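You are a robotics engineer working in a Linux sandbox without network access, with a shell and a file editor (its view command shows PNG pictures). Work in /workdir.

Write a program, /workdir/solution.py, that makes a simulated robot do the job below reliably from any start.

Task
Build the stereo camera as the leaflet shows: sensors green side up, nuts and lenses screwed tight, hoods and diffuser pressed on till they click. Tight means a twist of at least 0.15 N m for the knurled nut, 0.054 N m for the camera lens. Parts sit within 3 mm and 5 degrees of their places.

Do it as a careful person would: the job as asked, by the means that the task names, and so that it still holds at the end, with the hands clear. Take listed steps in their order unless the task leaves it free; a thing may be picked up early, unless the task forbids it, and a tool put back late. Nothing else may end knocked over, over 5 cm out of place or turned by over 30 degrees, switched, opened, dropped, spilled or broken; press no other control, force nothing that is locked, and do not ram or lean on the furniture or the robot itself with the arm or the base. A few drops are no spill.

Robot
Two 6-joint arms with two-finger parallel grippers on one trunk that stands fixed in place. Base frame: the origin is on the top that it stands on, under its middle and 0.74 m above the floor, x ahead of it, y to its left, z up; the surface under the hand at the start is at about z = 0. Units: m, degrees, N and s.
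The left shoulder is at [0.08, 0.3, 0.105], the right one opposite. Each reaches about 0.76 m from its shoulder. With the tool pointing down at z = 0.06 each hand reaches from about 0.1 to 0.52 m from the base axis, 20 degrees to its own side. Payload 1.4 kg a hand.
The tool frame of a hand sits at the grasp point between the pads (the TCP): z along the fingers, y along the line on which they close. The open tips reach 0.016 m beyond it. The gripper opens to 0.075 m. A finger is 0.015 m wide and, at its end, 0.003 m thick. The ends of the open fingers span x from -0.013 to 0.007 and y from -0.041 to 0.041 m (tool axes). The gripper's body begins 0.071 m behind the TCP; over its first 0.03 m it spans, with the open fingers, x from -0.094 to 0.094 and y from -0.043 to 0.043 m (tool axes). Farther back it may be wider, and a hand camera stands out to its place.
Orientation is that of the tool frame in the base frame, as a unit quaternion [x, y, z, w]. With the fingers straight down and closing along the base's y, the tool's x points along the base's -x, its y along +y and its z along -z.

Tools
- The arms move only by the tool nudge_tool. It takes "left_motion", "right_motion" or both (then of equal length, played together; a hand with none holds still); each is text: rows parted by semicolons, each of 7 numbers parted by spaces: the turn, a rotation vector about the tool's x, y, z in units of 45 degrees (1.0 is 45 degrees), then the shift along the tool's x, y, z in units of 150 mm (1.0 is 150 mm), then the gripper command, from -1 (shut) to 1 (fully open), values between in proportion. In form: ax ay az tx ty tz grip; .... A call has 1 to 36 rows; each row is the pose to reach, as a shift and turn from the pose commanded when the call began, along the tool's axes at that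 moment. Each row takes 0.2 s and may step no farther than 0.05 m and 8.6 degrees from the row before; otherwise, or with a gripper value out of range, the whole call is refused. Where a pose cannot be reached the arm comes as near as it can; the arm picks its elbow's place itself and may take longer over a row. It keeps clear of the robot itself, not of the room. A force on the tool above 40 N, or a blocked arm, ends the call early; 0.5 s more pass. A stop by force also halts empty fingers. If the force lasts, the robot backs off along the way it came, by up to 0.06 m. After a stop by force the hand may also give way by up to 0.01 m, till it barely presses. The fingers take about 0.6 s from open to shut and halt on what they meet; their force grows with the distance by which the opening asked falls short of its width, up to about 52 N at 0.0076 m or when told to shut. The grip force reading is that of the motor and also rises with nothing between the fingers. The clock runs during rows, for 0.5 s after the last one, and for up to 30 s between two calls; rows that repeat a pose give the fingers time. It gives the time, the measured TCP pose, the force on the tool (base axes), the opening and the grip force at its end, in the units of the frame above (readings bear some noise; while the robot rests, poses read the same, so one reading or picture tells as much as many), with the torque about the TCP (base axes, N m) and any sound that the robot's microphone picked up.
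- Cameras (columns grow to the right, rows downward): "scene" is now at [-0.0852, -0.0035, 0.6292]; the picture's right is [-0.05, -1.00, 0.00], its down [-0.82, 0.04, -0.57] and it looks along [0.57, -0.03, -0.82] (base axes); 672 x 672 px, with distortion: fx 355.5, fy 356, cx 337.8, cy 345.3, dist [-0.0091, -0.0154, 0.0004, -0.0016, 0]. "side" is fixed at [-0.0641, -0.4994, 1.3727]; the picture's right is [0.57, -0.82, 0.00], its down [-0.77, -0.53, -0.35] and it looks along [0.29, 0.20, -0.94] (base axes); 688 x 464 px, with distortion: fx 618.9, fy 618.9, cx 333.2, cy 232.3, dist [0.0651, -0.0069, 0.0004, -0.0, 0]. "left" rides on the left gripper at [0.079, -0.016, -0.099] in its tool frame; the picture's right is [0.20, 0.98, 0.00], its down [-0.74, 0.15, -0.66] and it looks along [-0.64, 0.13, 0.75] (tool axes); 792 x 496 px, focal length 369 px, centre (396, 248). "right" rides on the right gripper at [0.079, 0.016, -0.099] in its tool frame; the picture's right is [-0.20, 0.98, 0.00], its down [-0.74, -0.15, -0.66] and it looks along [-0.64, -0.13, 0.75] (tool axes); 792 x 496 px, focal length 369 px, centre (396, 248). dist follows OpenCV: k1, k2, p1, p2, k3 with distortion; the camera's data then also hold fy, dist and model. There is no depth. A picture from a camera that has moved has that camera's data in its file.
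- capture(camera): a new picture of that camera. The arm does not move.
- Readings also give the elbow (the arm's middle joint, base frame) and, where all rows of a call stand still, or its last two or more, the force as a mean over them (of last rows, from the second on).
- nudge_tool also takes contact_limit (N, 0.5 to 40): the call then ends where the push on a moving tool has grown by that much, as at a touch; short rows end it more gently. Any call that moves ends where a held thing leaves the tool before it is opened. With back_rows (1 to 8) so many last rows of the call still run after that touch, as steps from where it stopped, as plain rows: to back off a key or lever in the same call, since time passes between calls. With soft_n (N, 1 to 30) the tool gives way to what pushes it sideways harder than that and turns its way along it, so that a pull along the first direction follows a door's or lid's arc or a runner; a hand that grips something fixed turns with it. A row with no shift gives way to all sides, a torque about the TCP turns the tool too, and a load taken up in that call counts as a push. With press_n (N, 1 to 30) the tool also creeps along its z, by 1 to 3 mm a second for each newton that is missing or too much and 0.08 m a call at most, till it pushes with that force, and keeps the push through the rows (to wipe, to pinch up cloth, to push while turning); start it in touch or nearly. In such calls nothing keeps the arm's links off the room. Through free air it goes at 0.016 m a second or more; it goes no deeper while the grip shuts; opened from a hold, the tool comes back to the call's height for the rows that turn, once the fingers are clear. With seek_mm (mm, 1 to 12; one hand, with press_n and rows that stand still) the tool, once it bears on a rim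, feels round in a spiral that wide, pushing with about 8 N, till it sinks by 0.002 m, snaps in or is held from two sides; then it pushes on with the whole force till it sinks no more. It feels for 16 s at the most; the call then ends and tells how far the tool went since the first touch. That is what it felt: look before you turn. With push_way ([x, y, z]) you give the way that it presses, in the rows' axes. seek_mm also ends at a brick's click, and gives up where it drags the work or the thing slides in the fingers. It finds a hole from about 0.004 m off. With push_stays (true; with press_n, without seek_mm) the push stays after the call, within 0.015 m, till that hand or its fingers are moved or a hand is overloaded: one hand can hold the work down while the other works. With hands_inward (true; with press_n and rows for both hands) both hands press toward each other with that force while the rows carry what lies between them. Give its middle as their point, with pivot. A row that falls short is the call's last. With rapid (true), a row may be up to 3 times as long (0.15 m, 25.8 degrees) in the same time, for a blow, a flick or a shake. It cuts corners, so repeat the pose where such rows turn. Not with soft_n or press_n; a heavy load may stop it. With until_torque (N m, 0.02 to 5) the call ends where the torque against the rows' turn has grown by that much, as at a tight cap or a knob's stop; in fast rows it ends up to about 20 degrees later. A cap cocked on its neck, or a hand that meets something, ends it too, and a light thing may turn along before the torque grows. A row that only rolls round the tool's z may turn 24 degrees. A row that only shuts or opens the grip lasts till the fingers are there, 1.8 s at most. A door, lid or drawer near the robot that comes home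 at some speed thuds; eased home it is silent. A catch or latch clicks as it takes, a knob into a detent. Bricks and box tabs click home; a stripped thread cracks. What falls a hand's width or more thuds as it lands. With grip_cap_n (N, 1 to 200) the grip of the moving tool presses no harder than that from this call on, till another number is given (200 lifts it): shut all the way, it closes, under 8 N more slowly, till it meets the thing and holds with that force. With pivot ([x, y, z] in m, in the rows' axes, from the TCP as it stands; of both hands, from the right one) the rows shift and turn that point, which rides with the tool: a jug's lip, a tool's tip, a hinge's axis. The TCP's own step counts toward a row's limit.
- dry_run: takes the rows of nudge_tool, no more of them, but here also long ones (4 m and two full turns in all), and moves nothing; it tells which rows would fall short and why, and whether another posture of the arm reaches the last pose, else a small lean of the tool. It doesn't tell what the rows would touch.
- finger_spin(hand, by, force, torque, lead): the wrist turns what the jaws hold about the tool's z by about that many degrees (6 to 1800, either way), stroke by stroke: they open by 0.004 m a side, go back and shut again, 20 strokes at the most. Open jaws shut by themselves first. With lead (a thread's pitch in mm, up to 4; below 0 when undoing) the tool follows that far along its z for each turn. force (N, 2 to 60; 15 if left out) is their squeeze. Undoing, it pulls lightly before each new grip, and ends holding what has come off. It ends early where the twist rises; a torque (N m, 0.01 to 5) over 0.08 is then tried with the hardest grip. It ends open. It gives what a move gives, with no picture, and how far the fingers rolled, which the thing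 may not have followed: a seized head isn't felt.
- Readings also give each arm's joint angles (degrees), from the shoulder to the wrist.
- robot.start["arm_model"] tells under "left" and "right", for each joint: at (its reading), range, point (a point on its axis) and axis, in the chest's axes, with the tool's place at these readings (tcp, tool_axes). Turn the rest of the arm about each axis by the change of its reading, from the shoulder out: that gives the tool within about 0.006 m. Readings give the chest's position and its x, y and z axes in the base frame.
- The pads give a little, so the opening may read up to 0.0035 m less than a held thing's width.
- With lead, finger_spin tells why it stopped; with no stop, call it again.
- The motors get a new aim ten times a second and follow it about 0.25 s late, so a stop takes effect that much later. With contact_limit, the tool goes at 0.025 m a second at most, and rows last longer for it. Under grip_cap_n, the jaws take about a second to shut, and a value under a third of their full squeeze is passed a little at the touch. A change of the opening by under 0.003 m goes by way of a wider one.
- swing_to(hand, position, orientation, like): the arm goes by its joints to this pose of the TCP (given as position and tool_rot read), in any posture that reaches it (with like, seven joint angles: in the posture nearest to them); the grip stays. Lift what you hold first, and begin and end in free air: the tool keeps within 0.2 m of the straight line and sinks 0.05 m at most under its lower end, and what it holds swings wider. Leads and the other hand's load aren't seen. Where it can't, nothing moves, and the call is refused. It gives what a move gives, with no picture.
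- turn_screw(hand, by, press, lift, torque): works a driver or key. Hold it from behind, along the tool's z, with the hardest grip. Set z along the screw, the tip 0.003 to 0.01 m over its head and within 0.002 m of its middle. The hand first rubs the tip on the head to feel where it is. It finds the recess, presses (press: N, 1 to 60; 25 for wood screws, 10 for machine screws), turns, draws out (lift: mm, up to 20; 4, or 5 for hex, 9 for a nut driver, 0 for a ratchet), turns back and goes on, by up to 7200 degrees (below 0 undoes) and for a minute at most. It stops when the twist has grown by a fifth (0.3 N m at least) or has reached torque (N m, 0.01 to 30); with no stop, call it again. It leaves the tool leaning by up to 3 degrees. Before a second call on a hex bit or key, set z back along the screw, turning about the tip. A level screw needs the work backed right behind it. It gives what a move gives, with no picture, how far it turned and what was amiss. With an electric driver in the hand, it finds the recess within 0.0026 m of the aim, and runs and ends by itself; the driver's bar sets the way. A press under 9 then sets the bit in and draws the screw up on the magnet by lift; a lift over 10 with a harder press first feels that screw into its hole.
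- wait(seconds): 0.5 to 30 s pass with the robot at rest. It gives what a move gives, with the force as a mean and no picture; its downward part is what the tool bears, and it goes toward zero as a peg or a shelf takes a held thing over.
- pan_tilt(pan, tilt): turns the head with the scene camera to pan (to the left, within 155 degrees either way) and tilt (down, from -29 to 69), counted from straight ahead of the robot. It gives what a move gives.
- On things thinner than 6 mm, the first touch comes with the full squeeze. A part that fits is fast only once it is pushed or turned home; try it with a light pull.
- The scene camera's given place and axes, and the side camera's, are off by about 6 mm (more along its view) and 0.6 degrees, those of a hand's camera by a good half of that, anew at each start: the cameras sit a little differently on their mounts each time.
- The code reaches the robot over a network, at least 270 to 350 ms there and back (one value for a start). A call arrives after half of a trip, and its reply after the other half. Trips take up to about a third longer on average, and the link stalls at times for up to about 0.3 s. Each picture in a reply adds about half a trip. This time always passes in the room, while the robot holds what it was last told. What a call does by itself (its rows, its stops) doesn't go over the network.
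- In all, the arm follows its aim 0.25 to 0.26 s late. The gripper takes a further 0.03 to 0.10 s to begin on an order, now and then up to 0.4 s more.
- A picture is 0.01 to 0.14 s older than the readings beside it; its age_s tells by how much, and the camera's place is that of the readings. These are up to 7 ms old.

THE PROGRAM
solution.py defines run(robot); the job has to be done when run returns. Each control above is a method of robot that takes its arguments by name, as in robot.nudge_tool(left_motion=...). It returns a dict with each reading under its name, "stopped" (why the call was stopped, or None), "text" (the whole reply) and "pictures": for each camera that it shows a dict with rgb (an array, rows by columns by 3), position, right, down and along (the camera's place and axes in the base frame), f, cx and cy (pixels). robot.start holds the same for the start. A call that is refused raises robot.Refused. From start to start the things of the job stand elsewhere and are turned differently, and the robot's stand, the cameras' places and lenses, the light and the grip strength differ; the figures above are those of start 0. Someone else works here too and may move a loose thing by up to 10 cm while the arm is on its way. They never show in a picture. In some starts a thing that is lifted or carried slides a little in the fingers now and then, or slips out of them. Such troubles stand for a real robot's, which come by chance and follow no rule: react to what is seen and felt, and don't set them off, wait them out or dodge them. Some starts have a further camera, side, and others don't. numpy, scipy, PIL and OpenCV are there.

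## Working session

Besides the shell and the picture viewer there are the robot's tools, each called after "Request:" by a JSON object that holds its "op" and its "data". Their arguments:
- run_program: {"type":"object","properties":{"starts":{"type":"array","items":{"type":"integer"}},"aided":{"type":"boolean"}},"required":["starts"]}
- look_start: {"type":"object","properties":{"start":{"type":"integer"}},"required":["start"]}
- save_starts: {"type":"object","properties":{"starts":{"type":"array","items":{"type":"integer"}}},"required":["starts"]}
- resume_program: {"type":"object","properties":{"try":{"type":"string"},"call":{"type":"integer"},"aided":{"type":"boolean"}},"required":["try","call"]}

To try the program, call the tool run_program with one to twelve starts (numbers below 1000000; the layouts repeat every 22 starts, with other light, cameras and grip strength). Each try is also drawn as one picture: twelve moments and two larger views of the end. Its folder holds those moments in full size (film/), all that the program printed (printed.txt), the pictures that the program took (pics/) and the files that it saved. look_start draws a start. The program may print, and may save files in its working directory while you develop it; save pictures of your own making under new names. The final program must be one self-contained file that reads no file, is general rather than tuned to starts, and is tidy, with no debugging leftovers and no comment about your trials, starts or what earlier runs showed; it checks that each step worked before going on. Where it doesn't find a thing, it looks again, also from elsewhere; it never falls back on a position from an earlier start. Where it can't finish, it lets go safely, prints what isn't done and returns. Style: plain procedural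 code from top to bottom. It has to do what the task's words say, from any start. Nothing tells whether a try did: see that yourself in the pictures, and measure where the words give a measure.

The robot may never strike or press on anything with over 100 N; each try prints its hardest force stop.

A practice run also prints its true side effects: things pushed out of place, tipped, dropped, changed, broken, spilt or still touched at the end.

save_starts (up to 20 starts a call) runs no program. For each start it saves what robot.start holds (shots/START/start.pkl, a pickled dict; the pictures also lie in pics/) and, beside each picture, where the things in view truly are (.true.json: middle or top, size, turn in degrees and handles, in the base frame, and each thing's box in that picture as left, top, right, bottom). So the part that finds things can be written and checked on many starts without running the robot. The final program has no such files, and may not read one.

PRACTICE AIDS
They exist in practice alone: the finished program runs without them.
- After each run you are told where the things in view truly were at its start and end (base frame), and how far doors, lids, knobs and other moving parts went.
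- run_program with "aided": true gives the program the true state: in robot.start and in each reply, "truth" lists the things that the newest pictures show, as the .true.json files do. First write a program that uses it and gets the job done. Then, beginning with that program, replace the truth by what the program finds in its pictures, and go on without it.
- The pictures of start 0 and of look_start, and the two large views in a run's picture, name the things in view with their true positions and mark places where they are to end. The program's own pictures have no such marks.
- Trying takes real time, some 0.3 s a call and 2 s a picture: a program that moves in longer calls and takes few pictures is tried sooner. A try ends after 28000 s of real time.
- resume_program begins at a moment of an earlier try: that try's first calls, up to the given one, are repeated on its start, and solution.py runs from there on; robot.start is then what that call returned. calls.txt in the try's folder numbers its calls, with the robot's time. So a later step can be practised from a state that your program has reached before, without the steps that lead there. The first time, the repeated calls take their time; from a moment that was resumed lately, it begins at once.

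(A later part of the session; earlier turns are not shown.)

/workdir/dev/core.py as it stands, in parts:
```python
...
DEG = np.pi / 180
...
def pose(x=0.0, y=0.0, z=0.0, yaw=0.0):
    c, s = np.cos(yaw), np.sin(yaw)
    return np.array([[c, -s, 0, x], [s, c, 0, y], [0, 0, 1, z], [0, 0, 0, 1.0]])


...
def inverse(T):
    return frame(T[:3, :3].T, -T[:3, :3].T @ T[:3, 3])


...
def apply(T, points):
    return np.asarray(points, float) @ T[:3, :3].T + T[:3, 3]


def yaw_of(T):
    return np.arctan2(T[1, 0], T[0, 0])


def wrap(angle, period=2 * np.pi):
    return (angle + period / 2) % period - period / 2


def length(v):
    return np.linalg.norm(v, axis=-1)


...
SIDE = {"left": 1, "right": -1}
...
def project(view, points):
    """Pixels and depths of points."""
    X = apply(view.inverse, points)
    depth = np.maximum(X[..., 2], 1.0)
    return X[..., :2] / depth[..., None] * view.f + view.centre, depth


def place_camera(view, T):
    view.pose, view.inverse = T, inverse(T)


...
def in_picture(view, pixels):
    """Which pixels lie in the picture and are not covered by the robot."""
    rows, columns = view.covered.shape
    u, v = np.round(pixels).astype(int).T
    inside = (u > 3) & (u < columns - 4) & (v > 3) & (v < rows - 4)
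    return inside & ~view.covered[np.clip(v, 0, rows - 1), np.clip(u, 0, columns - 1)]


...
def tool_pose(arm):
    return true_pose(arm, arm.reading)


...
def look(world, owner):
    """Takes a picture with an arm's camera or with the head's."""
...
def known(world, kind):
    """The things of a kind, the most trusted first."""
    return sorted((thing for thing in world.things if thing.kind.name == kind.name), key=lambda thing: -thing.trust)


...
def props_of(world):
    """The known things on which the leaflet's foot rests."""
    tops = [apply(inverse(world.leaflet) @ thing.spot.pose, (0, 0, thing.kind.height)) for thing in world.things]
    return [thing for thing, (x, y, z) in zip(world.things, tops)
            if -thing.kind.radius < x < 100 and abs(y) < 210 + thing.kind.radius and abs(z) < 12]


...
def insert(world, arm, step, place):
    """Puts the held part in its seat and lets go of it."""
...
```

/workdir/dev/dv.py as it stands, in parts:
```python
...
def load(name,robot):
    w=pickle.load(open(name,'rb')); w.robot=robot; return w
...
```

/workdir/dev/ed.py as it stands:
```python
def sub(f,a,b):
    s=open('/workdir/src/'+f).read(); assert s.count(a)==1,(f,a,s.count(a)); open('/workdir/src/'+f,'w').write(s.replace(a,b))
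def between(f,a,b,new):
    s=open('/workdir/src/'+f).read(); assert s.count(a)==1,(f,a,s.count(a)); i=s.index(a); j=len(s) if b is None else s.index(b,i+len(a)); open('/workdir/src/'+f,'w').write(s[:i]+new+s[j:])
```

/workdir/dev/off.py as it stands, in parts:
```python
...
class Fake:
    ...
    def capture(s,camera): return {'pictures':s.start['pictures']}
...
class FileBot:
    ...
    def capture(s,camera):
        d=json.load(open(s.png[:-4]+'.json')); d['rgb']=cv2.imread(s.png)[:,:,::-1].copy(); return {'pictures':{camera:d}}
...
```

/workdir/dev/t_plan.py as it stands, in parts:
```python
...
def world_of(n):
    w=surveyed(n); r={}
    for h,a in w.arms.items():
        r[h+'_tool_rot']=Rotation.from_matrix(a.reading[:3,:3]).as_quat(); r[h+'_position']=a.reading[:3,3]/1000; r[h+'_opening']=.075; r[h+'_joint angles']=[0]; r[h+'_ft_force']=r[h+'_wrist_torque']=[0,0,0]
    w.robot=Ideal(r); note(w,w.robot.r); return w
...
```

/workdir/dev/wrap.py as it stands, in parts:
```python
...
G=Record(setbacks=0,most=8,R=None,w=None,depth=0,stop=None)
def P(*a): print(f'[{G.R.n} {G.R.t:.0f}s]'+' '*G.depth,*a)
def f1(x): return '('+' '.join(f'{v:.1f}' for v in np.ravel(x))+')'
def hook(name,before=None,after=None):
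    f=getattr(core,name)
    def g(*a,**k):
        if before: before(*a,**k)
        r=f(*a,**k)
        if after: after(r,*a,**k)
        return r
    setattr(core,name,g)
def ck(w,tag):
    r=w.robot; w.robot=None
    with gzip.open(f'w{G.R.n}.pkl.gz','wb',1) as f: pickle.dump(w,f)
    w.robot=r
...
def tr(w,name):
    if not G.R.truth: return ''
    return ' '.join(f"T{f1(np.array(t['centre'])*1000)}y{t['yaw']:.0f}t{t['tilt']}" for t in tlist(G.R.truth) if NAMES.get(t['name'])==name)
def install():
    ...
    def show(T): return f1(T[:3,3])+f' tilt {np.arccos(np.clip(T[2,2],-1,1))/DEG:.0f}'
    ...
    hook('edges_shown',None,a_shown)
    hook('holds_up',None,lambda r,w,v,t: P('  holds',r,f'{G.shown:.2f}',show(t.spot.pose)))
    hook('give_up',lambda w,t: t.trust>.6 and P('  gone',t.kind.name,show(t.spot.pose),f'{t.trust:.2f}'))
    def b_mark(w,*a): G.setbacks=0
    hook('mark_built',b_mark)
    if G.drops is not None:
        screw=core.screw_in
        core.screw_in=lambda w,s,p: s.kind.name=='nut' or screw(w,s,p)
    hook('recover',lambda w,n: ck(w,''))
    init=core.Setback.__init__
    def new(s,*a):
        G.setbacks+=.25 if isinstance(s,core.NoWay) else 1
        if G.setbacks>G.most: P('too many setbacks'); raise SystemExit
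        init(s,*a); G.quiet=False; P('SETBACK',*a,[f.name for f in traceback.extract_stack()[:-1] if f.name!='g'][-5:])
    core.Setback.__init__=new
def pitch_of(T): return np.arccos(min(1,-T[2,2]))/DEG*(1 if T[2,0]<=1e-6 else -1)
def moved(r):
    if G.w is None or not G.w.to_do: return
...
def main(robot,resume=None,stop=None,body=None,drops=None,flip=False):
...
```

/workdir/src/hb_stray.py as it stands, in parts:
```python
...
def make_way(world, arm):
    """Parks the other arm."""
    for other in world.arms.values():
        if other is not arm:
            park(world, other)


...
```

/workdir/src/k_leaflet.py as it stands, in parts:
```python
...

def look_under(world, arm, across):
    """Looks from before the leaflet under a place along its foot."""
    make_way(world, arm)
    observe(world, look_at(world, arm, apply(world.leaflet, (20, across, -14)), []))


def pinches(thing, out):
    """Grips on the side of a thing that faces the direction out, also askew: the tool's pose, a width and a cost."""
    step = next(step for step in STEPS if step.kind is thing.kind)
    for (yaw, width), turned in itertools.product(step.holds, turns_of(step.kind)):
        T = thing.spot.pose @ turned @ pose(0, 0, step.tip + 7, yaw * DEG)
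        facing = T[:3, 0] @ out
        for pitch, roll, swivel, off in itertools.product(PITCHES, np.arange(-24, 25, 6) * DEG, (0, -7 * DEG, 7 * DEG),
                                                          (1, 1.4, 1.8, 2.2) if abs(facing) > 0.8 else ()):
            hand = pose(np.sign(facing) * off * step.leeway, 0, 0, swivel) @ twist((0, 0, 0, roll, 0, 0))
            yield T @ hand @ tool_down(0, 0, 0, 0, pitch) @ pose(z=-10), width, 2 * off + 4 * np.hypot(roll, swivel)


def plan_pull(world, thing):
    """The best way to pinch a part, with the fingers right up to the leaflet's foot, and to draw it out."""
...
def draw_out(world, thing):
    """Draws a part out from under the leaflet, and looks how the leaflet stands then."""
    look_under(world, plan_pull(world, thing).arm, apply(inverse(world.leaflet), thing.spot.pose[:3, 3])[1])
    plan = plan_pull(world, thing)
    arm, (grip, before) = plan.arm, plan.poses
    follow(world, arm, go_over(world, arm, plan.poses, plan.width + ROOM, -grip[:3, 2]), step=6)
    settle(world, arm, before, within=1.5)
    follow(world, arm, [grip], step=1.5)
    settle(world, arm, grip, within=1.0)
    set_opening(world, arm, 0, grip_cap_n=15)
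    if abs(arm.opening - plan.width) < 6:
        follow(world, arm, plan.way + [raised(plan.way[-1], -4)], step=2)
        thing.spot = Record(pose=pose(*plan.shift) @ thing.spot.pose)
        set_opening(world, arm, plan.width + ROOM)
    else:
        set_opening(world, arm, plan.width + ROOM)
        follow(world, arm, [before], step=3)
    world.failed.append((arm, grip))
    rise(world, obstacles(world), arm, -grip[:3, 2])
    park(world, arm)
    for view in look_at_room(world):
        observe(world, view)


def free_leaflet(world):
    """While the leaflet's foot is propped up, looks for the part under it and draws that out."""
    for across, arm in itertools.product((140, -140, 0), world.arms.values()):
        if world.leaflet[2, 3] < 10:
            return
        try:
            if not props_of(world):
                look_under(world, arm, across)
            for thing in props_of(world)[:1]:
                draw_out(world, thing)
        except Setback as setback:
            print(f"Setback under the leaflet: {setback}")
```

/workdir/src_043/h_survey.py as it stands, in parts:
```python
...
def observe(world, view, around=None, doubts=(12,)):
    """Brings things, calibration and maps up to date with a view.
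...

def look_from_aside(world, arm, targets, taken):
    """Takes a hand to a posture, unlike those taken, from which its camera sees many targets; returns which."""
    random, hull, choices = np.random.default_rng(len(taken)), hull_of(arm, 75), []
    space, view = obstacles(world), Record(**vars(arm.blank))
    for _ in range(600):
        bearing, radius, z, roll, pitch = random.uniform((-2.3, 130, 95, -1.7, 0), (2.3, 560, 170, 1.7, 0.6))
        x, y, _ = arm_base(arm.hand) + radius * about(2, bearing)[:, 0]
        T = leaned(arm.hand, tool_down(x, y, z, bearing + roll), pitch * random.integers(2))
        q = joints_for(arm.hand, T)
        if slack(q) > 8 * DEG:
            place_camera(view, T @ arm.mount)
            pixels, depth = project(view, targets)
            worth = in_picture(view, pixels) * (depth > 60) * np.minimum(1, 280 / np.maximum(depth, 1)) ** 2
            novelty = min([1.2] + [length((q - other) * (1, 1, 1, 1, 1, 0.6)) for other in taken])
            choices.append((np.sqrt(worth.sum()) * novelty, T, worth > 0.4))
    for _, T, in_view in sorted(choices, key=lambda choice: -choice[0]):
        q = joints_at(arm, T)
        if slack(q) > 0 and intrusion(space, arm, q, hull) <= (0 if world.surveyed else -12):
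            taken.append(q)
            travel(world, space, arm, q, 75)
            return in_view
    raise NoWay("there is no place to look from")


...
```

```bash
cd /workdir/dev; python - <<'E'
s=open('wrap.py').read()
s=s.replace("    hook('recover',lambda w,n: ck(w,''))","""    hook('recover',lambda w,n: ck(w,''))
    def props(w): return [(t.kind.name,f1(t.spot.pose[:3,3]),f'{yaw_of(t.spot.pose)/DEG:.0f} {t.trust:.2f}') for t in core.props_of(w)]
    hook('look_under',None,lambda r,w,a,y: P(' under',a.hand,f'{y:.0f}',props(w),tr(w,'projector')))
    def a_pull(p,w,t):
        g=inverse(t.spot.pose)@p.poses[0]; P(' pull',p.arm.hand,f'cost {p.cost:.1f}','pad',f1(apply(g,(0,0,10))),'z',g[:3,2],'y',g[:3,1],'shift',f1(p.shift))
    hook('plan_pull',None,a_pull)
    hook('set_opening',None,lambda r,w,a,o,**k: sys._getframe(2).f_code.co_name=='draw_out' and (P('  opening',f'{a.opening:.1f}',f1(apply(core.tool_pose(a),(0,0,10))),f1(G.R.last[a.hand+'_ft_force'])),G.R.capture(camera='scene'),G.R.capture(camera=a.hand),P('   ',tr(w,'projector'))))
    hook('draw_out',None,lambda r,w,t: P(' drawn',f1(w.leaflet[:3,3]),[(f1(t.spot.pose[:3,3]),f'{t.trust:.2f}') for t in core.known(w,t.kind)],tr(w,'projector')))
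    hook('free_leaflet',lambda w: ck(w,''))""")
open('wrap.py','w').write(s)
E
cd ..; cat > solution.py <<'E'
import sys
sys.path.insert(0,'/workdir/dev')
import wrap, core
def run(robot):
    wrap.main(robot,stop=lambda w: True)
E
```

```text
(no output)
```

Request:
{"op": "run_program", "data": {"starts": [9,31], "aided": true}}

```text
start 9: the program ran to its end; ended at 178 s after 81 calls; force stops 0; side effects: none; picture: runs/045_start9/film.png
truly, at the start (base frame, m): camera back plate middle [0.453, -0.009, 0.027], turned -5.0 degrees; sensor board middle [0.117, 0.213, 0.004], turned 100.0 degrees; light filter middle [0.125, -0.053, 0.016], turned 29.0 degrees; lens holder middle [0.44, 0.069, 0.012], turned 8.0 degrees; brass spacer middle [0.147, 0.051, 0.015], turned 163.0 degrees; sensor board middle [0.068, 0.139, 0.004], turned 139.0 degrees; light filter middle [0.19, -0.017, 0.016], turned 29.0 degrees; lens holder middle [0.347, -0.246, 0.012], turned 4.0 degrees; brass spacer middle [0.213, 0.125, 0.015], turned -158.0 degrees; blue projector middle [0.554, 0.119, 0.023], turned 5.0 degrees; orange front plate middle [0.43, -0.105, 0.019], turned 0.0 degrees; knurled nut middle [0.256, 0.012, 0.008], turned -96.0 degrees; camera lens middle [0.512, -0.206, 0.017], turned -180.0 degrees; lens hood middle [0.726, -0.182, 0.018], turned -43.0 degrees; knurled nut middle [0.458, -0.253, 0.008], turned 147.0 degrees; camera lens middle [0.605, -0.094, 0.017], turned -50.0 degrees
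truly, at the end (base frame, m): camera back plate middle [0.453, -0.009, 0.027], turned -5.0 degrees; sensor board middle [0.117, 0.213, 0.004], turned 100.0 degrees; light filter middle [0.125, -0.053, 0.016], turned 29.0 degrees; lens holder middle [0.44, 0.069, 0.012], turned 8.0 degrees; brass spacer middle [0.147, 0.051, 0.015], turned 163.0 degrees; sensor board middle [0.068, 0.139, 0.004], turned 139.0 degrees; light filter middle [0.19, -0.017, 0.016], turned 29.0 degrees; lens holder middle [0.347, -0.246, 0.012], turned 4.0 degrees; brass spacer middle [0.213, 0.125, 0.015], turned -158.0 degrees; blue projector middle [0.554, 0.119, 0.023], turned 5.0 degrees; orange front plate middle [0.43, -0.105, 0.019], turned 0.0 degrees; knurled nut middle [0.256, 0.012, 0.008], turned -96.0 degrees; camera lens middle [0.512, -0.206, 0.017], turned -180.0 degrees; lens hood middle [0.726, -0.182, 0.018], turned -43.0 degrees; knurled nut middle [0.458, -0.253, 0.008], turned 147.0 degrees; camera lens middle [0.605, -0.094, 0.017], turned -50.0 degrees

start 31: the program ran to its end; ended at 155 s after 76 calls; force stops 0; side effects: none; picture: runs/045_start31/film.png
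truly, at the start (base frame, m): camera back plate middle [0.453, -0.009, 0.027], turned -5.0 degrees; sensor board middle [0.117, 0.213, 0.004], turned 100.0 degrees; light filter middle [0.125, -0.053, 0.016], turned 29.0 degrees; lens holder middle [0.44, 0.069, 0.012], turned 8.0 degrees; brass spacer middle [0.147, 0.051, 0.015], turned 163.0 degrees; sensor board middle [0.068, 0.139, 0.004], turned 139.0 degrees; light filter middle [0.19, -0.017, 0.016], turned 29.0 degrees; lens holder middle [0.347, -0.246, 0.012], turned 4.0 degrees; brass spacer middle [0.213, 0.125, 0.015], turned -158.0 degrees; blue projector middle [0.554, 0.119, 0.023], turned 5.0 degrees; orange front plate middle [0.43, -0.105, 0.019], turned 0.0 degrees; knurled nut middle [0.256, 0.012, 0.008], turned -96.0 degrees; camera lens middle [0.512, -0.206, 0.017], turned -180.0 degrees; lens hood middle [0.726, -0.182, 0.018], turned -43.0 degrees; knurled nut middle [0.458, -0.253, 0.008], turned 147.0 degrees; camera lens middle [0.605, -0.094, 0.017], turned -50.0 degrees
truly, at the end (base frame, m): camera back plate middle [0.453, -0.009, 0.027], turned -5.0 degrees; sensor board middle [0.117, 0.213, 0.004], turned 100.0 degrees; light filter middle [0.125, -0.053, 0.016], turned 29.0 degrees; lens holder middle [0.44, 0.069, 0.012], turned 8.0 degrees; brass spacer middle [0.147, 0.051, 0.015], turned 163.0 degrees; sensor board middle [0.068, 0.139, 0.004], turned 139.0 degrees; light filter middle [0.19, -0.017, 0.016], turned 29.0 degrees; lens holder middle [0.347, -0.246, 0.012], turned 4.0 degrees; brass spacer middle [0.213, 0.125, 0.015], turned -158.0 degrees; blue projector middle [0.554, 0.119, 0.023], turned 5.0 degrees; orange front plate middle [0.43, -0.105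, 0.019], turned 0.0 degrees; knurled nut middle [0.256, 0.012, 0.008], turned -96.0 degrees; camera lens middle [0.512, -0.206, 0.017], turned -180.0 degrees; lens hood middle [0.726, -0.182, 0.018], turned -43.0 degrees; knurled nut middle [0.458, -0.253, 0.008], turned 147.0 degrees; camera lens middle [0.605, -0.094, 0.017], turned -50.0 degrees
```

```bash
cd /workdir; for s in 9 31; do sed -n '/surveyed/,$p' runs/045_start$s/out.txt | tail -n +2 | cut -c1-230; done
```

```text
[79 172s]  observe left True 5 of 18
[79 172s]  under left 140 [] T(554.0 119.0 23.0)y5t0
[81 178s] SETBACK there is no place to look from ['main', 'run', 'free_leaflet', 'look_under', 'look_at']
Setback under the leaflet: there is no place to look from
[81 178s] SETBACK there is no place to look from ['main', 'run', 'free_leaflet', 'look_under', 'look_at']
Setback under the leaflet: there is no place to look from
[81 178s] SETBACK there is no place to look from ['main', 'run', 'free_leaflet', 'look_under', 'look_at']
Setback under the leaflet: there is no place to look from
[81 178s] SETBACK there is no place to look from ['main', 'run', 'free_leaflet', 'look_under', 'look_at']
Setback under the leaflet: there is no place to look from
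[81 178s] SETBACK there is no place to look from ['main', 'run', 'free_leaflet', 'look_under', 'look_at']
Setback under the leaflet: there is no place to look from
[81 178s] end cpu53
[76 154s]  pull right cost 5.7 pad (0.0 -8.0 19.0) z [ 0.35  0.35 -0.87] y [0.91 0.11 0.41] shift (13.0 -43.3 -0.0)
[76 154s] SETBACK there is no place to look from ['run', 'free_leaflet', 'draw_out', 'look_under', 'look_at']
Setback under the leaflet: there is no place to look from
[76 154s]  pull right cost 5.7 pad (0.0 -8.0 19.0) z [ 0.35  0.35 -0.87] y [0.91 0.11 0.41] shift (13.0 -43.3 -0.0)
[76 154s] SETBACK there is no place to look from ['run', 'free_leaflet', 'draw_out', 'look_under', 'look_at']
Setback under the leaflet: there is no place to look from
[76 154s]  pull right cost 5.7 pad (0.0 -8.0 19.0) z [ 0.35  0.35 -0.87] y [0.91 0.11 0.41] shift (13.0 -43.3 -0.0)
[76 154s] SETBACK there is no place to look from ['run', 'free_leaflet', 'draw_out', 'look_under', 'look_at']
Setback under the leaflet: there is no place to look from
[76 154s]  pull right cost 5.7 pad (0.0 -8.0 19.0) z [ 0.35  0.35 -0.87] y [0.91 0.11 0.41] shift (13.0 -43.3 -0.0)
[76 154s] SETBACK there is no place to look from ['run', 'free_leaflet', 'draw_out', 'look_under', 'look_at']
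Setback under the leaflet: there is no place to look from
[76 154s]  pull right cost 5.7 pad (0.0 -8.0 19.0) z [ 0.35  0.35 -0.87] y [0.91 0.11 0.41] shift (13.0 -43.3 -0.0)
[76 154s] SETBACK there is no place to look from ['run', 'free_leaflet', 'draw_out', 'look_under', 'look_at']
Setback under the leaflet: there is no place to look from
[76 154s]  pull right cost 5.7 pad (0.0 -8.0 19.0) z [ 0.35  0.35 -0.87] y [0.91 0.11 0.41] shift (13.0 -43.3 -0.0)
[76 154s] SETBACK there is no place to look from ['run', 'free_leaflet', 'draw_out', 'look_under', 'look_at']
Setback under the leaflet: there is no place to look from
[76 154s] end cpu70
```

```bash
cd /workdir/dev; cp ../src_043/hb_stray.py ../src/hb_stray.py; python - <<'E'
from ed import *
sub('h_survey.py','''def look_from_aside(world, arm, targets, taken):''','''def in_sight(world, eye, places):
    """Which of these places the leaflet, where it is next to them, does not hide from an eye."""
    points = places + np.arange(0, 61, 6)[:, None, None] * (eye - places) / length(eye - places)[:, None]
    return (points @ world.solids[0][:, :3].T + world.solids[0][:, 3]).max(2).min(0) > 0


def look_from_aside(world, arm, targets, taken):''')
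sub('h_survey.py','''            novelty = min([1.2] +''','''            worth *= in_sight(world, view.pose[:3, 3], targets)
            novelty = min([1.2] +''')
between('k_leaflet.py','def look_under(','def pinches','''def look_under(world, arm, taken):
    """Looks under the leaflet's foot, where it is propped up or else all along it; returns the props that show."""
    across = [apply(inverse(world.leaflet), thing.spot.pose[:3, 3])[1] for thing in props_of(world)]
    make_way(world, arm)
    look_from_aside(world, arm, apply(world.leaflet, [(22, y, -12) for y in across or range(-200, 201, 40)]), taken)
    view = look(world, arm)
    observe(world, view)
    return [thing for thing in props_of(world) if thing.shot is view.shot]


''')
sub('k_leaflet.py','''    look_under(world, plan_pull(world, thing).arm, apply(inverse(world.leaflet), thing.spot.pose[:3, 3])[1])
''','')
between('k_leaflet.py','    for across, arm in itertools.product((140',None,'''    taken = {hand: [] for hand in world.arms}
    for arm in sorted(world.arms.values(), key=lambda arm: -SIDE[arm.hand] * world.leaflet[1, 0])[::-1] * 4:
        if world.leaflet[2, 3] < 10:
            return
        try:
            for thing in look_under(world, arm, taken[arm.hand])[:1]:
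                draw_out(world, thing)
        except Setback as setback:
            print(f"Setback under the leaflet: {setback}")
''')
sub('k_leaflet.py','sorted(world.arms.values(), key=lambda arm: -SIDE[arm.hand] * world.leaflet[1, 0])[::-1] * 4','list(world.arms.values()) * 4')
s=open('wrap.py').read()
s=s.replace("lambda r,w,a,y: P(' under',a.hand,f'{y:.0f}',props(w)","lambda r,w,a,y: P(' under',a.hand,len(r),f1(a.reading[:3,3]),props(w)")
open('wrap.py','w').write(s)
E
cd ..; python dev/build.py; python dev/lint.py; cd dev; cat > t_l9g.py <<'E'
from t_plan import *
for s in (9,):
    w=world_of(s)
    for across in (range(-200,201,40),[115]):
      for a in w.arms.values():
        taken=[]
        for i in range(3):
            t=time.time(); make_way(w,a); r=look_from_aside(w,a,apply(w.leaflet,[(22,y,-12) for y in across]),taken); C=tool_pose(a)@a.mount
            v=Record(**vars(a.blank)); place_camera(v,C); P=np.array([[554,119,15.]]); px,d=project(v,P); e=C[:3,3]-P[0]
            print(a.hand,r.astype(int),'eye',C[:3,3].round(),'d',d.round(),'in',in_picture(v,px),f'elev {np.arcsin(e[2]/length(e))/DEG:.0f} {time.time()-t:.1f}s')
E
python t_l9g.py
```

```text
unused top ['run']
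no doc []
fields never read []
2501 lines
left [0 0 0 0 0 0 0 0 0 0 1] eye [268.  96. 202.] d [331.] in [False] elev 33 0.2s
left [0 0 0 0 0 0 0 0 0 0 1] eye [157. 135. 222.] d [318.] in [ True] elev 28 0.2s
left [0 0 0 0 0 0 0 0 0 0 1] eye [246. 248. 165.] d [293.] in [ True] elev 24 0.2s
right [0 0 0 0 1 1 1 0 1 1 1] eye [ 436. -191.  207.] d [378.] in [ True] elev 30 0.2s
right [0 0 0 0 0 1 1 1 1 1 1] eye [ 260. -162.  214.] d [345.] in [ True] elev 26 0.2s
right [0 0 0 0 0 1 1 1 1 1 1] eye [380. -77. 167.] d [251.] in [ True] elev 30 0.2s
left [0] eye [268.  96. 202.] d [331.] in [False] elev 33 0.2s
left [0] eye [232. 371. 229.] d [424.] in [False] elev 28 0.2s
left [0] eye [223. 160. 234.] d [41.] in [False] elev 33 0.3s
right [1] eye [393. -54. 160.] d [270.] in [ True] elev 32 0.2s
right [1] eye [ 245. -175.  160.] d [325.] in [ True] elev 19 0.2s
right [1] eye [ 184. -165.  194.] d [383.] in [ True] elev 21 0.1s
```

Request:
{"op": "run_program", "data": {"starts": [9,31], "aided": true}}

```text
start 9: the program ran to its end; ended at 234 s after 109 calls; force stops 0; side effects: none; picture: runs/046_start9/film.png
truly, at the start (base frame, m): camera back plate middle [0.453, -0.009, 0.027], turned -5.0 degrees; sensor board middle [0.117, 0.213, 0.004], turned 100.0 degrees; light filter middle [0.125, -0.053, 0.016], turned 29.0 degrees; lens holder middle [0.44, 0.069, 0.012], turned 8.0 degrees; brass spacer middle [0.147, 0.051, 0.015], turned 163.0 degrees; sensor board middle [0.068, 0.139, 0.004], turned 139.0 degrees; light filter middle [0.19, -0.017, 0.016], turned 29.0 degrees; lens holder middle [0.347, -0.246, 0.012], turned 4.0 degrees; brass spacer middle [0.213, 0.125, 0.015], turned -158.0 degrees; blue projector middle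 [0.554, 0.119, 0.023], turned 5.0 degrees; orange front plate middle [0.43, -0.105, 0.019], turned 0.0 degrees; knurled nut middle [0.256, 0.012, 0.008], turned -96.0 degrees; camera lens middle [0.512, -0.206, 0.017], turned -180.0 degrees; lens hood middle [0.726, -0.182, 0.018], turned -43.0 degrees; knurled nut middle [0.458, -0.253, 0.008], turned 147.0 degrees; camera lens middle [0.605, -0.094, 0.017], turned -50.0 degrees
truly, at the end (base frame, m): camera back plate middle [0.454, -0.009, 0.027], turned -5.0 degrees; sensor board middle [0.117, 0.213, 0.004], turned 100.0 degrees; light filter middle [0.125, -0.053, 0.016], turned 29.0 degrees; lens holder middle [0.44, 0.069, 0.012], turned 8.0 degrees; brass spacer middle [0.147, 0.051, 0.015], turned 163.0 degrees; sensor board middle [0.068, 0.139, 0.004], turned 139.0 degrees; light filter middle [0.19, -0.017, 0.016], turned 29.0 degrees; lens holder middle [0.347, -0.246, 0.012], turned 4.0 degrees; brass spacer middle [0.213, 0.125, 0.015], turned -158.0 degrees; blue projector middle [0.565, 0.087, 0.023], turned 10.0 degrees; orange front plate middle [0.43, -0.105, 0.019], turned 0.0 degrees; knurled nut middle [0.256, 0.012, 0.008], turned -96.0 degrees; camera lens middle [0.512, -0.206, 0.017], turned -180.0 degrees; lens hood middle [0.726, -0.182, 0.018], turned -43.0 degrees; knurled nut middle [0.458, -0.253, 0.008], turned 147.0 degrees; camera lens middle [0.605, -0.094, 0.017], turned -50.0 degrees

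start 31: the program ran to its end; ended at 323 s after 140 calls; force stops 0; side effects: none; picture: runs/046_start31/film.png
truly, at the start (base frame, m): camera back plate middle [0.453, -0.009, 0.027], turned -5.0 degrees; sensor board middle [0.117, 0.213, 0.004], turned 100.0 degrees; light filter middle [0.125, -0.053, 0.016], turned 29.0 degrees; lens holder middle [0.44, 0.069, 0.012], turned 8.0 degrees; brass spacer middle [0.147, 0.051, 0.015], turned 163.0 degrees; sensor board middle [0.068, 0.139, 0.004], turned 139.0 degrees; light filter middle [0.19, -0.017, 0.016], turned 29.0 degrees; lens holder middle [0.347, -0.246, 0.012], turned 4.0 degrees; brass spacer middle [0.213, 0.125, 0.015], turned -158.0 degrees; blue projector middle [0.554, 0.119, 0.023], turned 5.0 degrees; orange front plate middle [0.43, -0.105, 0.019], turned 0.0 degrees; knurled nut middle [0.256, 0.012, 0.008], turned -96.0 degrees; camera lens middle [0.512, -0.206, 0.017], turned -180.0 degrees; lens hood middle [0.726, -0.182, 0.018], turned -43.0 degrees; knurled nut middle [0.458, -0.253, 0.008], turned 147.0 degrees; camera lens middle [0.605, -0.094, 0.017], turned -50.0 degrees
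truly, at the end (base frame, m): camera back plate middle [0.454, -0.013, 0.027], turned -8.0 degrees; sensor board middle [0.117, 0.213, 0.004], turned 100.0 degrees; light filter middle [0.125, -0.053, 0.016], turned 29.0 degrees; lens holder middle [0.44, 0.069, 0.012], turned 8.0 degrees; brass spacer middle [0.147, 0.051, 0.015], turned 163.0 degrees; sensor board middle [0.068, 0.139, 0.004], turned 139.0 degrees; light filter middle [0.19, -0.017, 0.016], turned 29.0 degrees; lens holder middle [0.347, -0.246, 0.012], turned 4.0 degrees; brass spacer middle [0.213, 0.125, 0.015], turned -158.0 degrees; blue projector middle [0.547, 0.136, 0.023], turned -26.0 degrees; orange front plate middle [0.43, -0.105, 0.019], turned 0.0 degrees; knurled nut middle [0.256, 0.012, 0.008], turned -96.0 degrees; camera lens middle [0.512, -0.206, 0.017], turned -180.0 degrees; lens hood middle [0.726, -0.182, 0.018], turned -43.0 degrees; knurled nut middle [0.458, -0.253, 0.008], turned 147.0 degrees; camera lens middle [0.605, -0.094, 0.017], turned -50.0 degrees
```

```bash
cd /workdir; for s in 9 31; do sed -n '/surveyed/,$p' runs/046_start$s/out.txt | tail -n +2 | cut -c1-230; done
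```

```text
[79 169s]  observe left True 8 of 18
[79 169s]  under left 0 (360.0 72.1 122.9) [] T(554.0 119.0 23.0)y5t0
[84 181s]  observe right True 5 of 19
[84 181s]  under right 1 (449.0 -94.2 141.1) [('projector', '(552.7 115.8 0.0)', '93 0.51')] T(554.0 119.0 23.0)y5t0
[84 181s]  pull right cost 5.6 pad (-8.0 -0.0 19.0) z [ 0.44 -0.23 -0.87] y [ 0.12 -0.94  0.31] shift (12.5 -41.7 -0.0)
[94 209s]   opening 33.9 (552.6 108.8 26.9) (1.5 0.5 2.9)
[96 209s]     T(549.0 121.0 25.0)y13t10
[98 217s]   opening 46.4 (565.5 69.2 26.7) (0.2 0.0 -0.4)
[100 217s]     T(565.0 87.0 23.0)y10t0
[109 234s] room wall 90 436 leaflet (649.0 162.0) 103
[109 234s]  drawn (649.0 162.0 0.0) [('(564.1 87.0 0.0)', '0.64')] T(565.0 87.0 23.0)y10t0
[109 234s] end cpu69
[79 174s]  observe left True 7 of 17
[79 174s]  under left 0 (358.2 73.1 122.9) [] T(554.0 119.0 23.0)y5t0
[84 186s]  observe right True 5 of 18
[84 186s]  under right 1 (451.4 -90.2 141.3) [('projector', '(555.1 115.5 0.0)', '93 0.45')] T(554.0 119.0 23.0)y5t0
[84 186s]  pull right cost 5.6 pad (-8.0 0.0 19.0) z [ 0.44 -0.23 -0.87] y [ 0.12 -0.94  0.31] shift (12.2 -41.6 -0.0)
[96 219s]   opening 0.0 (556.0 105.7 15.9) (1.1 1.2 0.1)
[98 219s]     T(547.0 136.0 23.0)y-26t0
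[99 221s]   opening 45.6 (556.2 107.1 16.9) (1.3 0.7 0.8)
[101 221s]     T(547.0 136.0 23.0)y-26t0
[111 241s] room wall 90 443 leaflet (657.8 156.4) 102
[111 241s]  drawn (657.8 156.4 48.5) [('(555.2 115.4 0.0)', '0.45')] T(547.0 136.0 23.0)y-26t0
[114 255s]  observe left True 1 of 19
[114 255s]  under left 0 (252.9 205.9 116.5) [('projector', '(555.1 115.4 0.0)', '93 0.45')] T(547.0 136.0 23.0)y-26t0
[120 266s]  observe right True 8 of 19
[120 266s]  under right 1 (404.6 -91.3 141.2) [('projector', '(546.7 135.2 0.0)', '63 0.48')] T(547.0 136.0 23.0)y-26t0
[120 266s] SETBACK the projector is out of reach ['main', 'run', 'free_leaflet', 'draw_out', 'plan_pull']
Setback under the leaflet: the projector is out of reach
[125 280s]  observe left True 8 of 19
[125 280s]  under left 0 (181.0 65.2 159.8) [('projector', '(546.2 135.5 0.0)', '63 0.48')] T(547.0 136.0 23.0)y-26t0
[130 295s]  observe right True 7 of 19
[130 295s]  under right 0 (222.2 -99.9 165.6) [('projector', '(546.3 135.8 0.0)', '63 0.48')] T(547.0 136.0 23.0)y-26t0
[135 310s]  observe left True 5 of 19
[135 310s]  under left 0 (198.7 -166.8 152.1) [('projector', '(546.3 135.9 0.0)', '63 0.48')] T(547.0 136.0 23.0)y-26t0
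[140 322s]  observe right True 7 of 19
[140 322s]  under right 0 (224.2 -234.9 129.9) [('projector', '(546.6 135.9 0.0)', '63 0.48')] T(547.0 136.0 23.0)y-26t0
[140 322s] end cpu80
```

```bash
cd /workdir; python - <<'E'
import cv2,numpy as np,json,glob
ims=[]
for s,(a,b) in ((9,(95,100)),(31,(97,101))):
    caps=[json.loads(l) for l in open(f'runs/046_start{s}/caps.txt')]
    fs=sorted(glob.glob(f'runs/046_start{s}/pics/*.png'),key=lambda f:int(f.split('/')[-1].split('_')[0]))[-len(caps):]
    for c,f in zip(caps,fs):
        if a<=c[0]<=b:
            im=cv2.imread(f); d=json.load(open(f[:-4]+'.json'))
            if c[1]=='scene':
                p=np.array([.554,.06,.05])-d['position']; z=p@d['along']; u=int(d['cx']+d['f']*(p@d['right'])/z); v=int(d['cy']+d['f']*(p@d['down'])/z)
                im=cv2.copyMakeBorder(im,100,100,100,100,0)[v+30:v+170,u+30:u+170]
            else: im=im[:,150:646]
            im=cv2.resize(im,(380,380),interpolation=cv2.INTER_CUBIC); cv2.putText(im,f'{s} {c[0]}',(3,15),0,.5,(0,255,255),1); ims.append(im)
while len(ims)%4: ims.append(ims[0]*0)
cv2.imwrite('view/c.png',np.vstack([np.hstack(ims[i:i+4]) for i in range(0,len(ims),4)]))
E
sed -n 88,104p runs/046_start31/calls.txt
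```

```text
88 203.5 s nudge_tool
89 204.9 s nudge_tool
90 206.5 s nudge_tool
91 207.9 s nudge_tool
92 210.9 s nudge_tool
93 212.4 s nudge_tool
94 213.8 s nudge_tool
95 215.2 s nudge_tool
96 218.9 s nudge_tool
97 219.2 s capture
98 219.7 s capture
99 221.2 s nudge_tool
100 221.6 s capture
101 222.1 s capture
102 224.3 s nudge_tool
103 226.6 s nudge_tool
104 226.9 s dry_run
```

View /workdir/view/c.png

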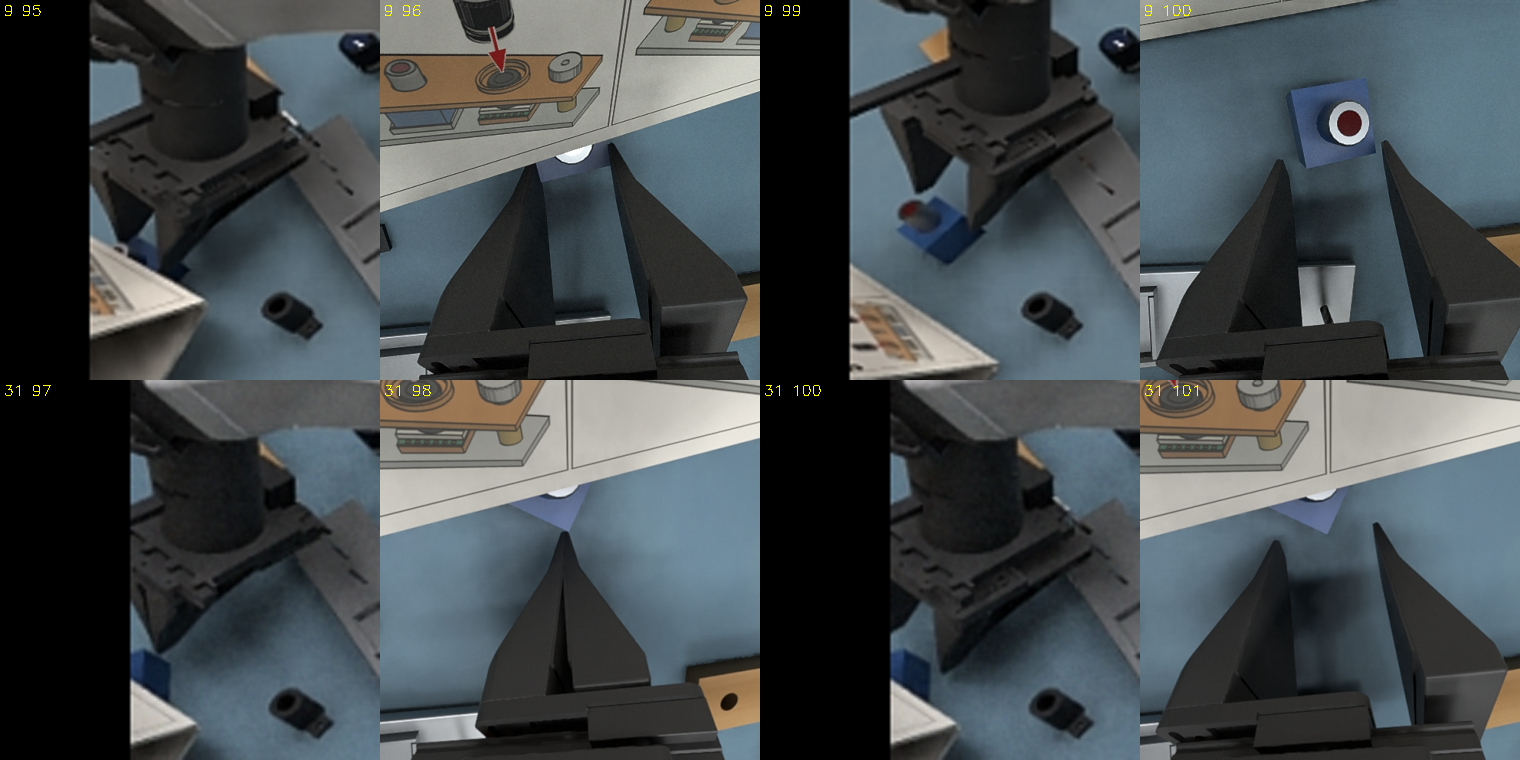

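```bash
cd /workdir && cp dev/solution_042.py solution.py && ls src && wc -l src/*.py && cat src/k_leaflet.py
```

```text
a_base.py
b_parts.py
c_edges.py
d_motion.py
e_views.py
f_detect.py
g_space.py
h_survey.py
hb_stray.py
i_plan.py
j_handle.py
k_leaflet.py
l_build.py
   221 src/a_base.py
   110 src/b_parts.py
   206 src/c_edges.py
   116 src/d_motion.py
   136 src/e_views.py
   251 src/f_detect.py
   255 src/g_space.py
   261 src/h_survey.py
   208 src/hb_stray.py
   208 src/i_plan.py
   132 src/j_handle.py
    86 src/k_leaflet.py
   310 src/l_build.py
  2500 total


# ---------------------------------------------------------------- a part under the leaflet's stand

def props_of(world):
    """The known things on which the leaflet's foot rests."""
    tops = [apply(inverse(world.leaflet) @ thing.spot.pose, (0, 0, thing.kind.height)) for thing in world.things]
    return [thing for thing, (x, y, z) in zip(world.things, tops)
            if -thing.kind.radius < x < 100 and abs(y) < 210 + thing.kind.radius and abs(z) < 12]


def look_under(world, arm, taken):
    """Looks under the leaflet's foot, where it is propped up or else all along it; returns the props that show."""
    across = [apply(inverse(world.leaflet), thing.spot.pose[:3, 3])[1] for thing in props_of(world)]
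    make_way(world, arm)
    look_from_aside(world, arm, apply(world.leaflet, [(22, y, -12) for y in across or range(-200, 201, 40)]), taken)
    view = look(world, arm)
    observe(world, view)
    return [thing for thing in props_of(world) if thing.shot is view.shot]


def pinches(thing, out):
    """Grips on the side of a thing that faces the direction out, also askew: the tool's pose, a width and a cost."""
    step = next(step for step in STEPS if step.kind is thing.kind)
    for (yaw, width), turned in itertools.product(step.holds, turns_of(step.kind)):
        T = thing.spot.pose @ turned @ pose(0, 0, step.tip + 7, yaw * DEG)
        facing = T[:3, 0] @ out
        for pitch, roll, swivel, off in itertools.product(PITCHES, np.arange(-24, 25, 6) * DEG, (0, -7 * DEG, 7 * DEG),
                                                          (1, 1.4, 1.8, 2.2) if abs(facing) > 0.8 else ()):
            hand = pose(np.sign(facing) * off * step.leeway, 0, 0, swivel) @ twist((0, 0, 0, roll, 0, 0))
            yield T @ hand @ tool_down(0, 0, 0, 0, pitch) @ pose(z=-10), width, 2 * off + 4 * np.hypot(roll, swivel)


def plan_pull(world, thing):
    """The best way to pinch a part, with the fingers right up to the leaflet's foot, and to draw it out."""
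    space, out, plans = obstacles(world, thing, idle=True), -about(2, yaw_of(world.leaflet))[:, 0], []
    space.solids = [space.solids[0] @ pose(*8 * out), space.solids[1]]
    distance = (world.leaflet - thing.spot.pose)[:3, 3] @ out + thing.kind.radius + 14
    for arm, (grip, width, cost) in itertools.product(world.arms.values(), pinches(thing, out)):
        hull, poses = hull_of(arm, width + ROOM), [grip, pose(*16 * out) @ grip]
        cost += strain(space, arm, poses, hull)
        for slant in (0, -0.4, 0.4, -0.8, 0.8) if cost < np.inf else ():
            shift = distance * (out + slant * np.cross(UP, out))
            way = [pose(*share * shift + 4 * UP) @ grip for share in (0.3, 0.6, 1)]
            plans.append(Record(arm=arm, width=width, poses=poses, way=way, shift=shift,
                                cost=cost + abs(slant) + strain(space, arm, way, hull)))
    plans = [plan for plan in plans if plan.cost < np.inf]
    if not plans:
        raise Setback(f"the {thing.kind.name} is out of reach")
    return min(plans, key=lambda plan: plan.cost)


def draw_out(world, thing):
    """Draws a part out from under the leaflet, and looks how the leaflet stands then."""
    plan = plan_pull(world, thing)
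    arm, (grip, before) = plan.arm, plan.poses
    follow(world, arm, go_over(world, arm, plan.poses, plan.width + ROOM, -grip[:3, 2]), step=6)
    settle(world, arm, before, within=1.5)
    follow(world, arm, [grip], step=1.5)
    settle(world, arm, grip, within=1.0)
    set_opening(world, arm, 0, grip_cap_n=15)
    if abs(arm.opening - plan.width) < 6:
        follow(world, arm, plan.way + [raised(plan.way[-1], -4)], step=2)
        thing.spot = Record(pose=pose(*plan.shift) @ thing.spot.pose)
        set_opening(world, arm, plan.width + ROOM)
    else:
        set_opening(world, arm, plan.width + ROOM)
        follow(world, arm, [before], step=3)
    world.failed.append((arm, grip))
    rise(world, obstacles(world), arm, -grip[:3, 2])
    park(world, arm)
    for view in look_at_room(world):
        observe(world, view)


def free_leaflet(world):
    """While the leaflet's foot is propped up, looks for the part under it and draws that out."""
    taken = {hand: [] for hand in world.arms}
    for arm in list(world.arms.values()) * 4:
        if world.leaflet[2, 3] < 10:
            return
        try:
            for thing in look_under(world, arm, taken[arm.hand])[:1]:
                draw_out(world, thing)
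        except Setback as setback:
            print(f"Setback under the leaflet: {setback}")
```

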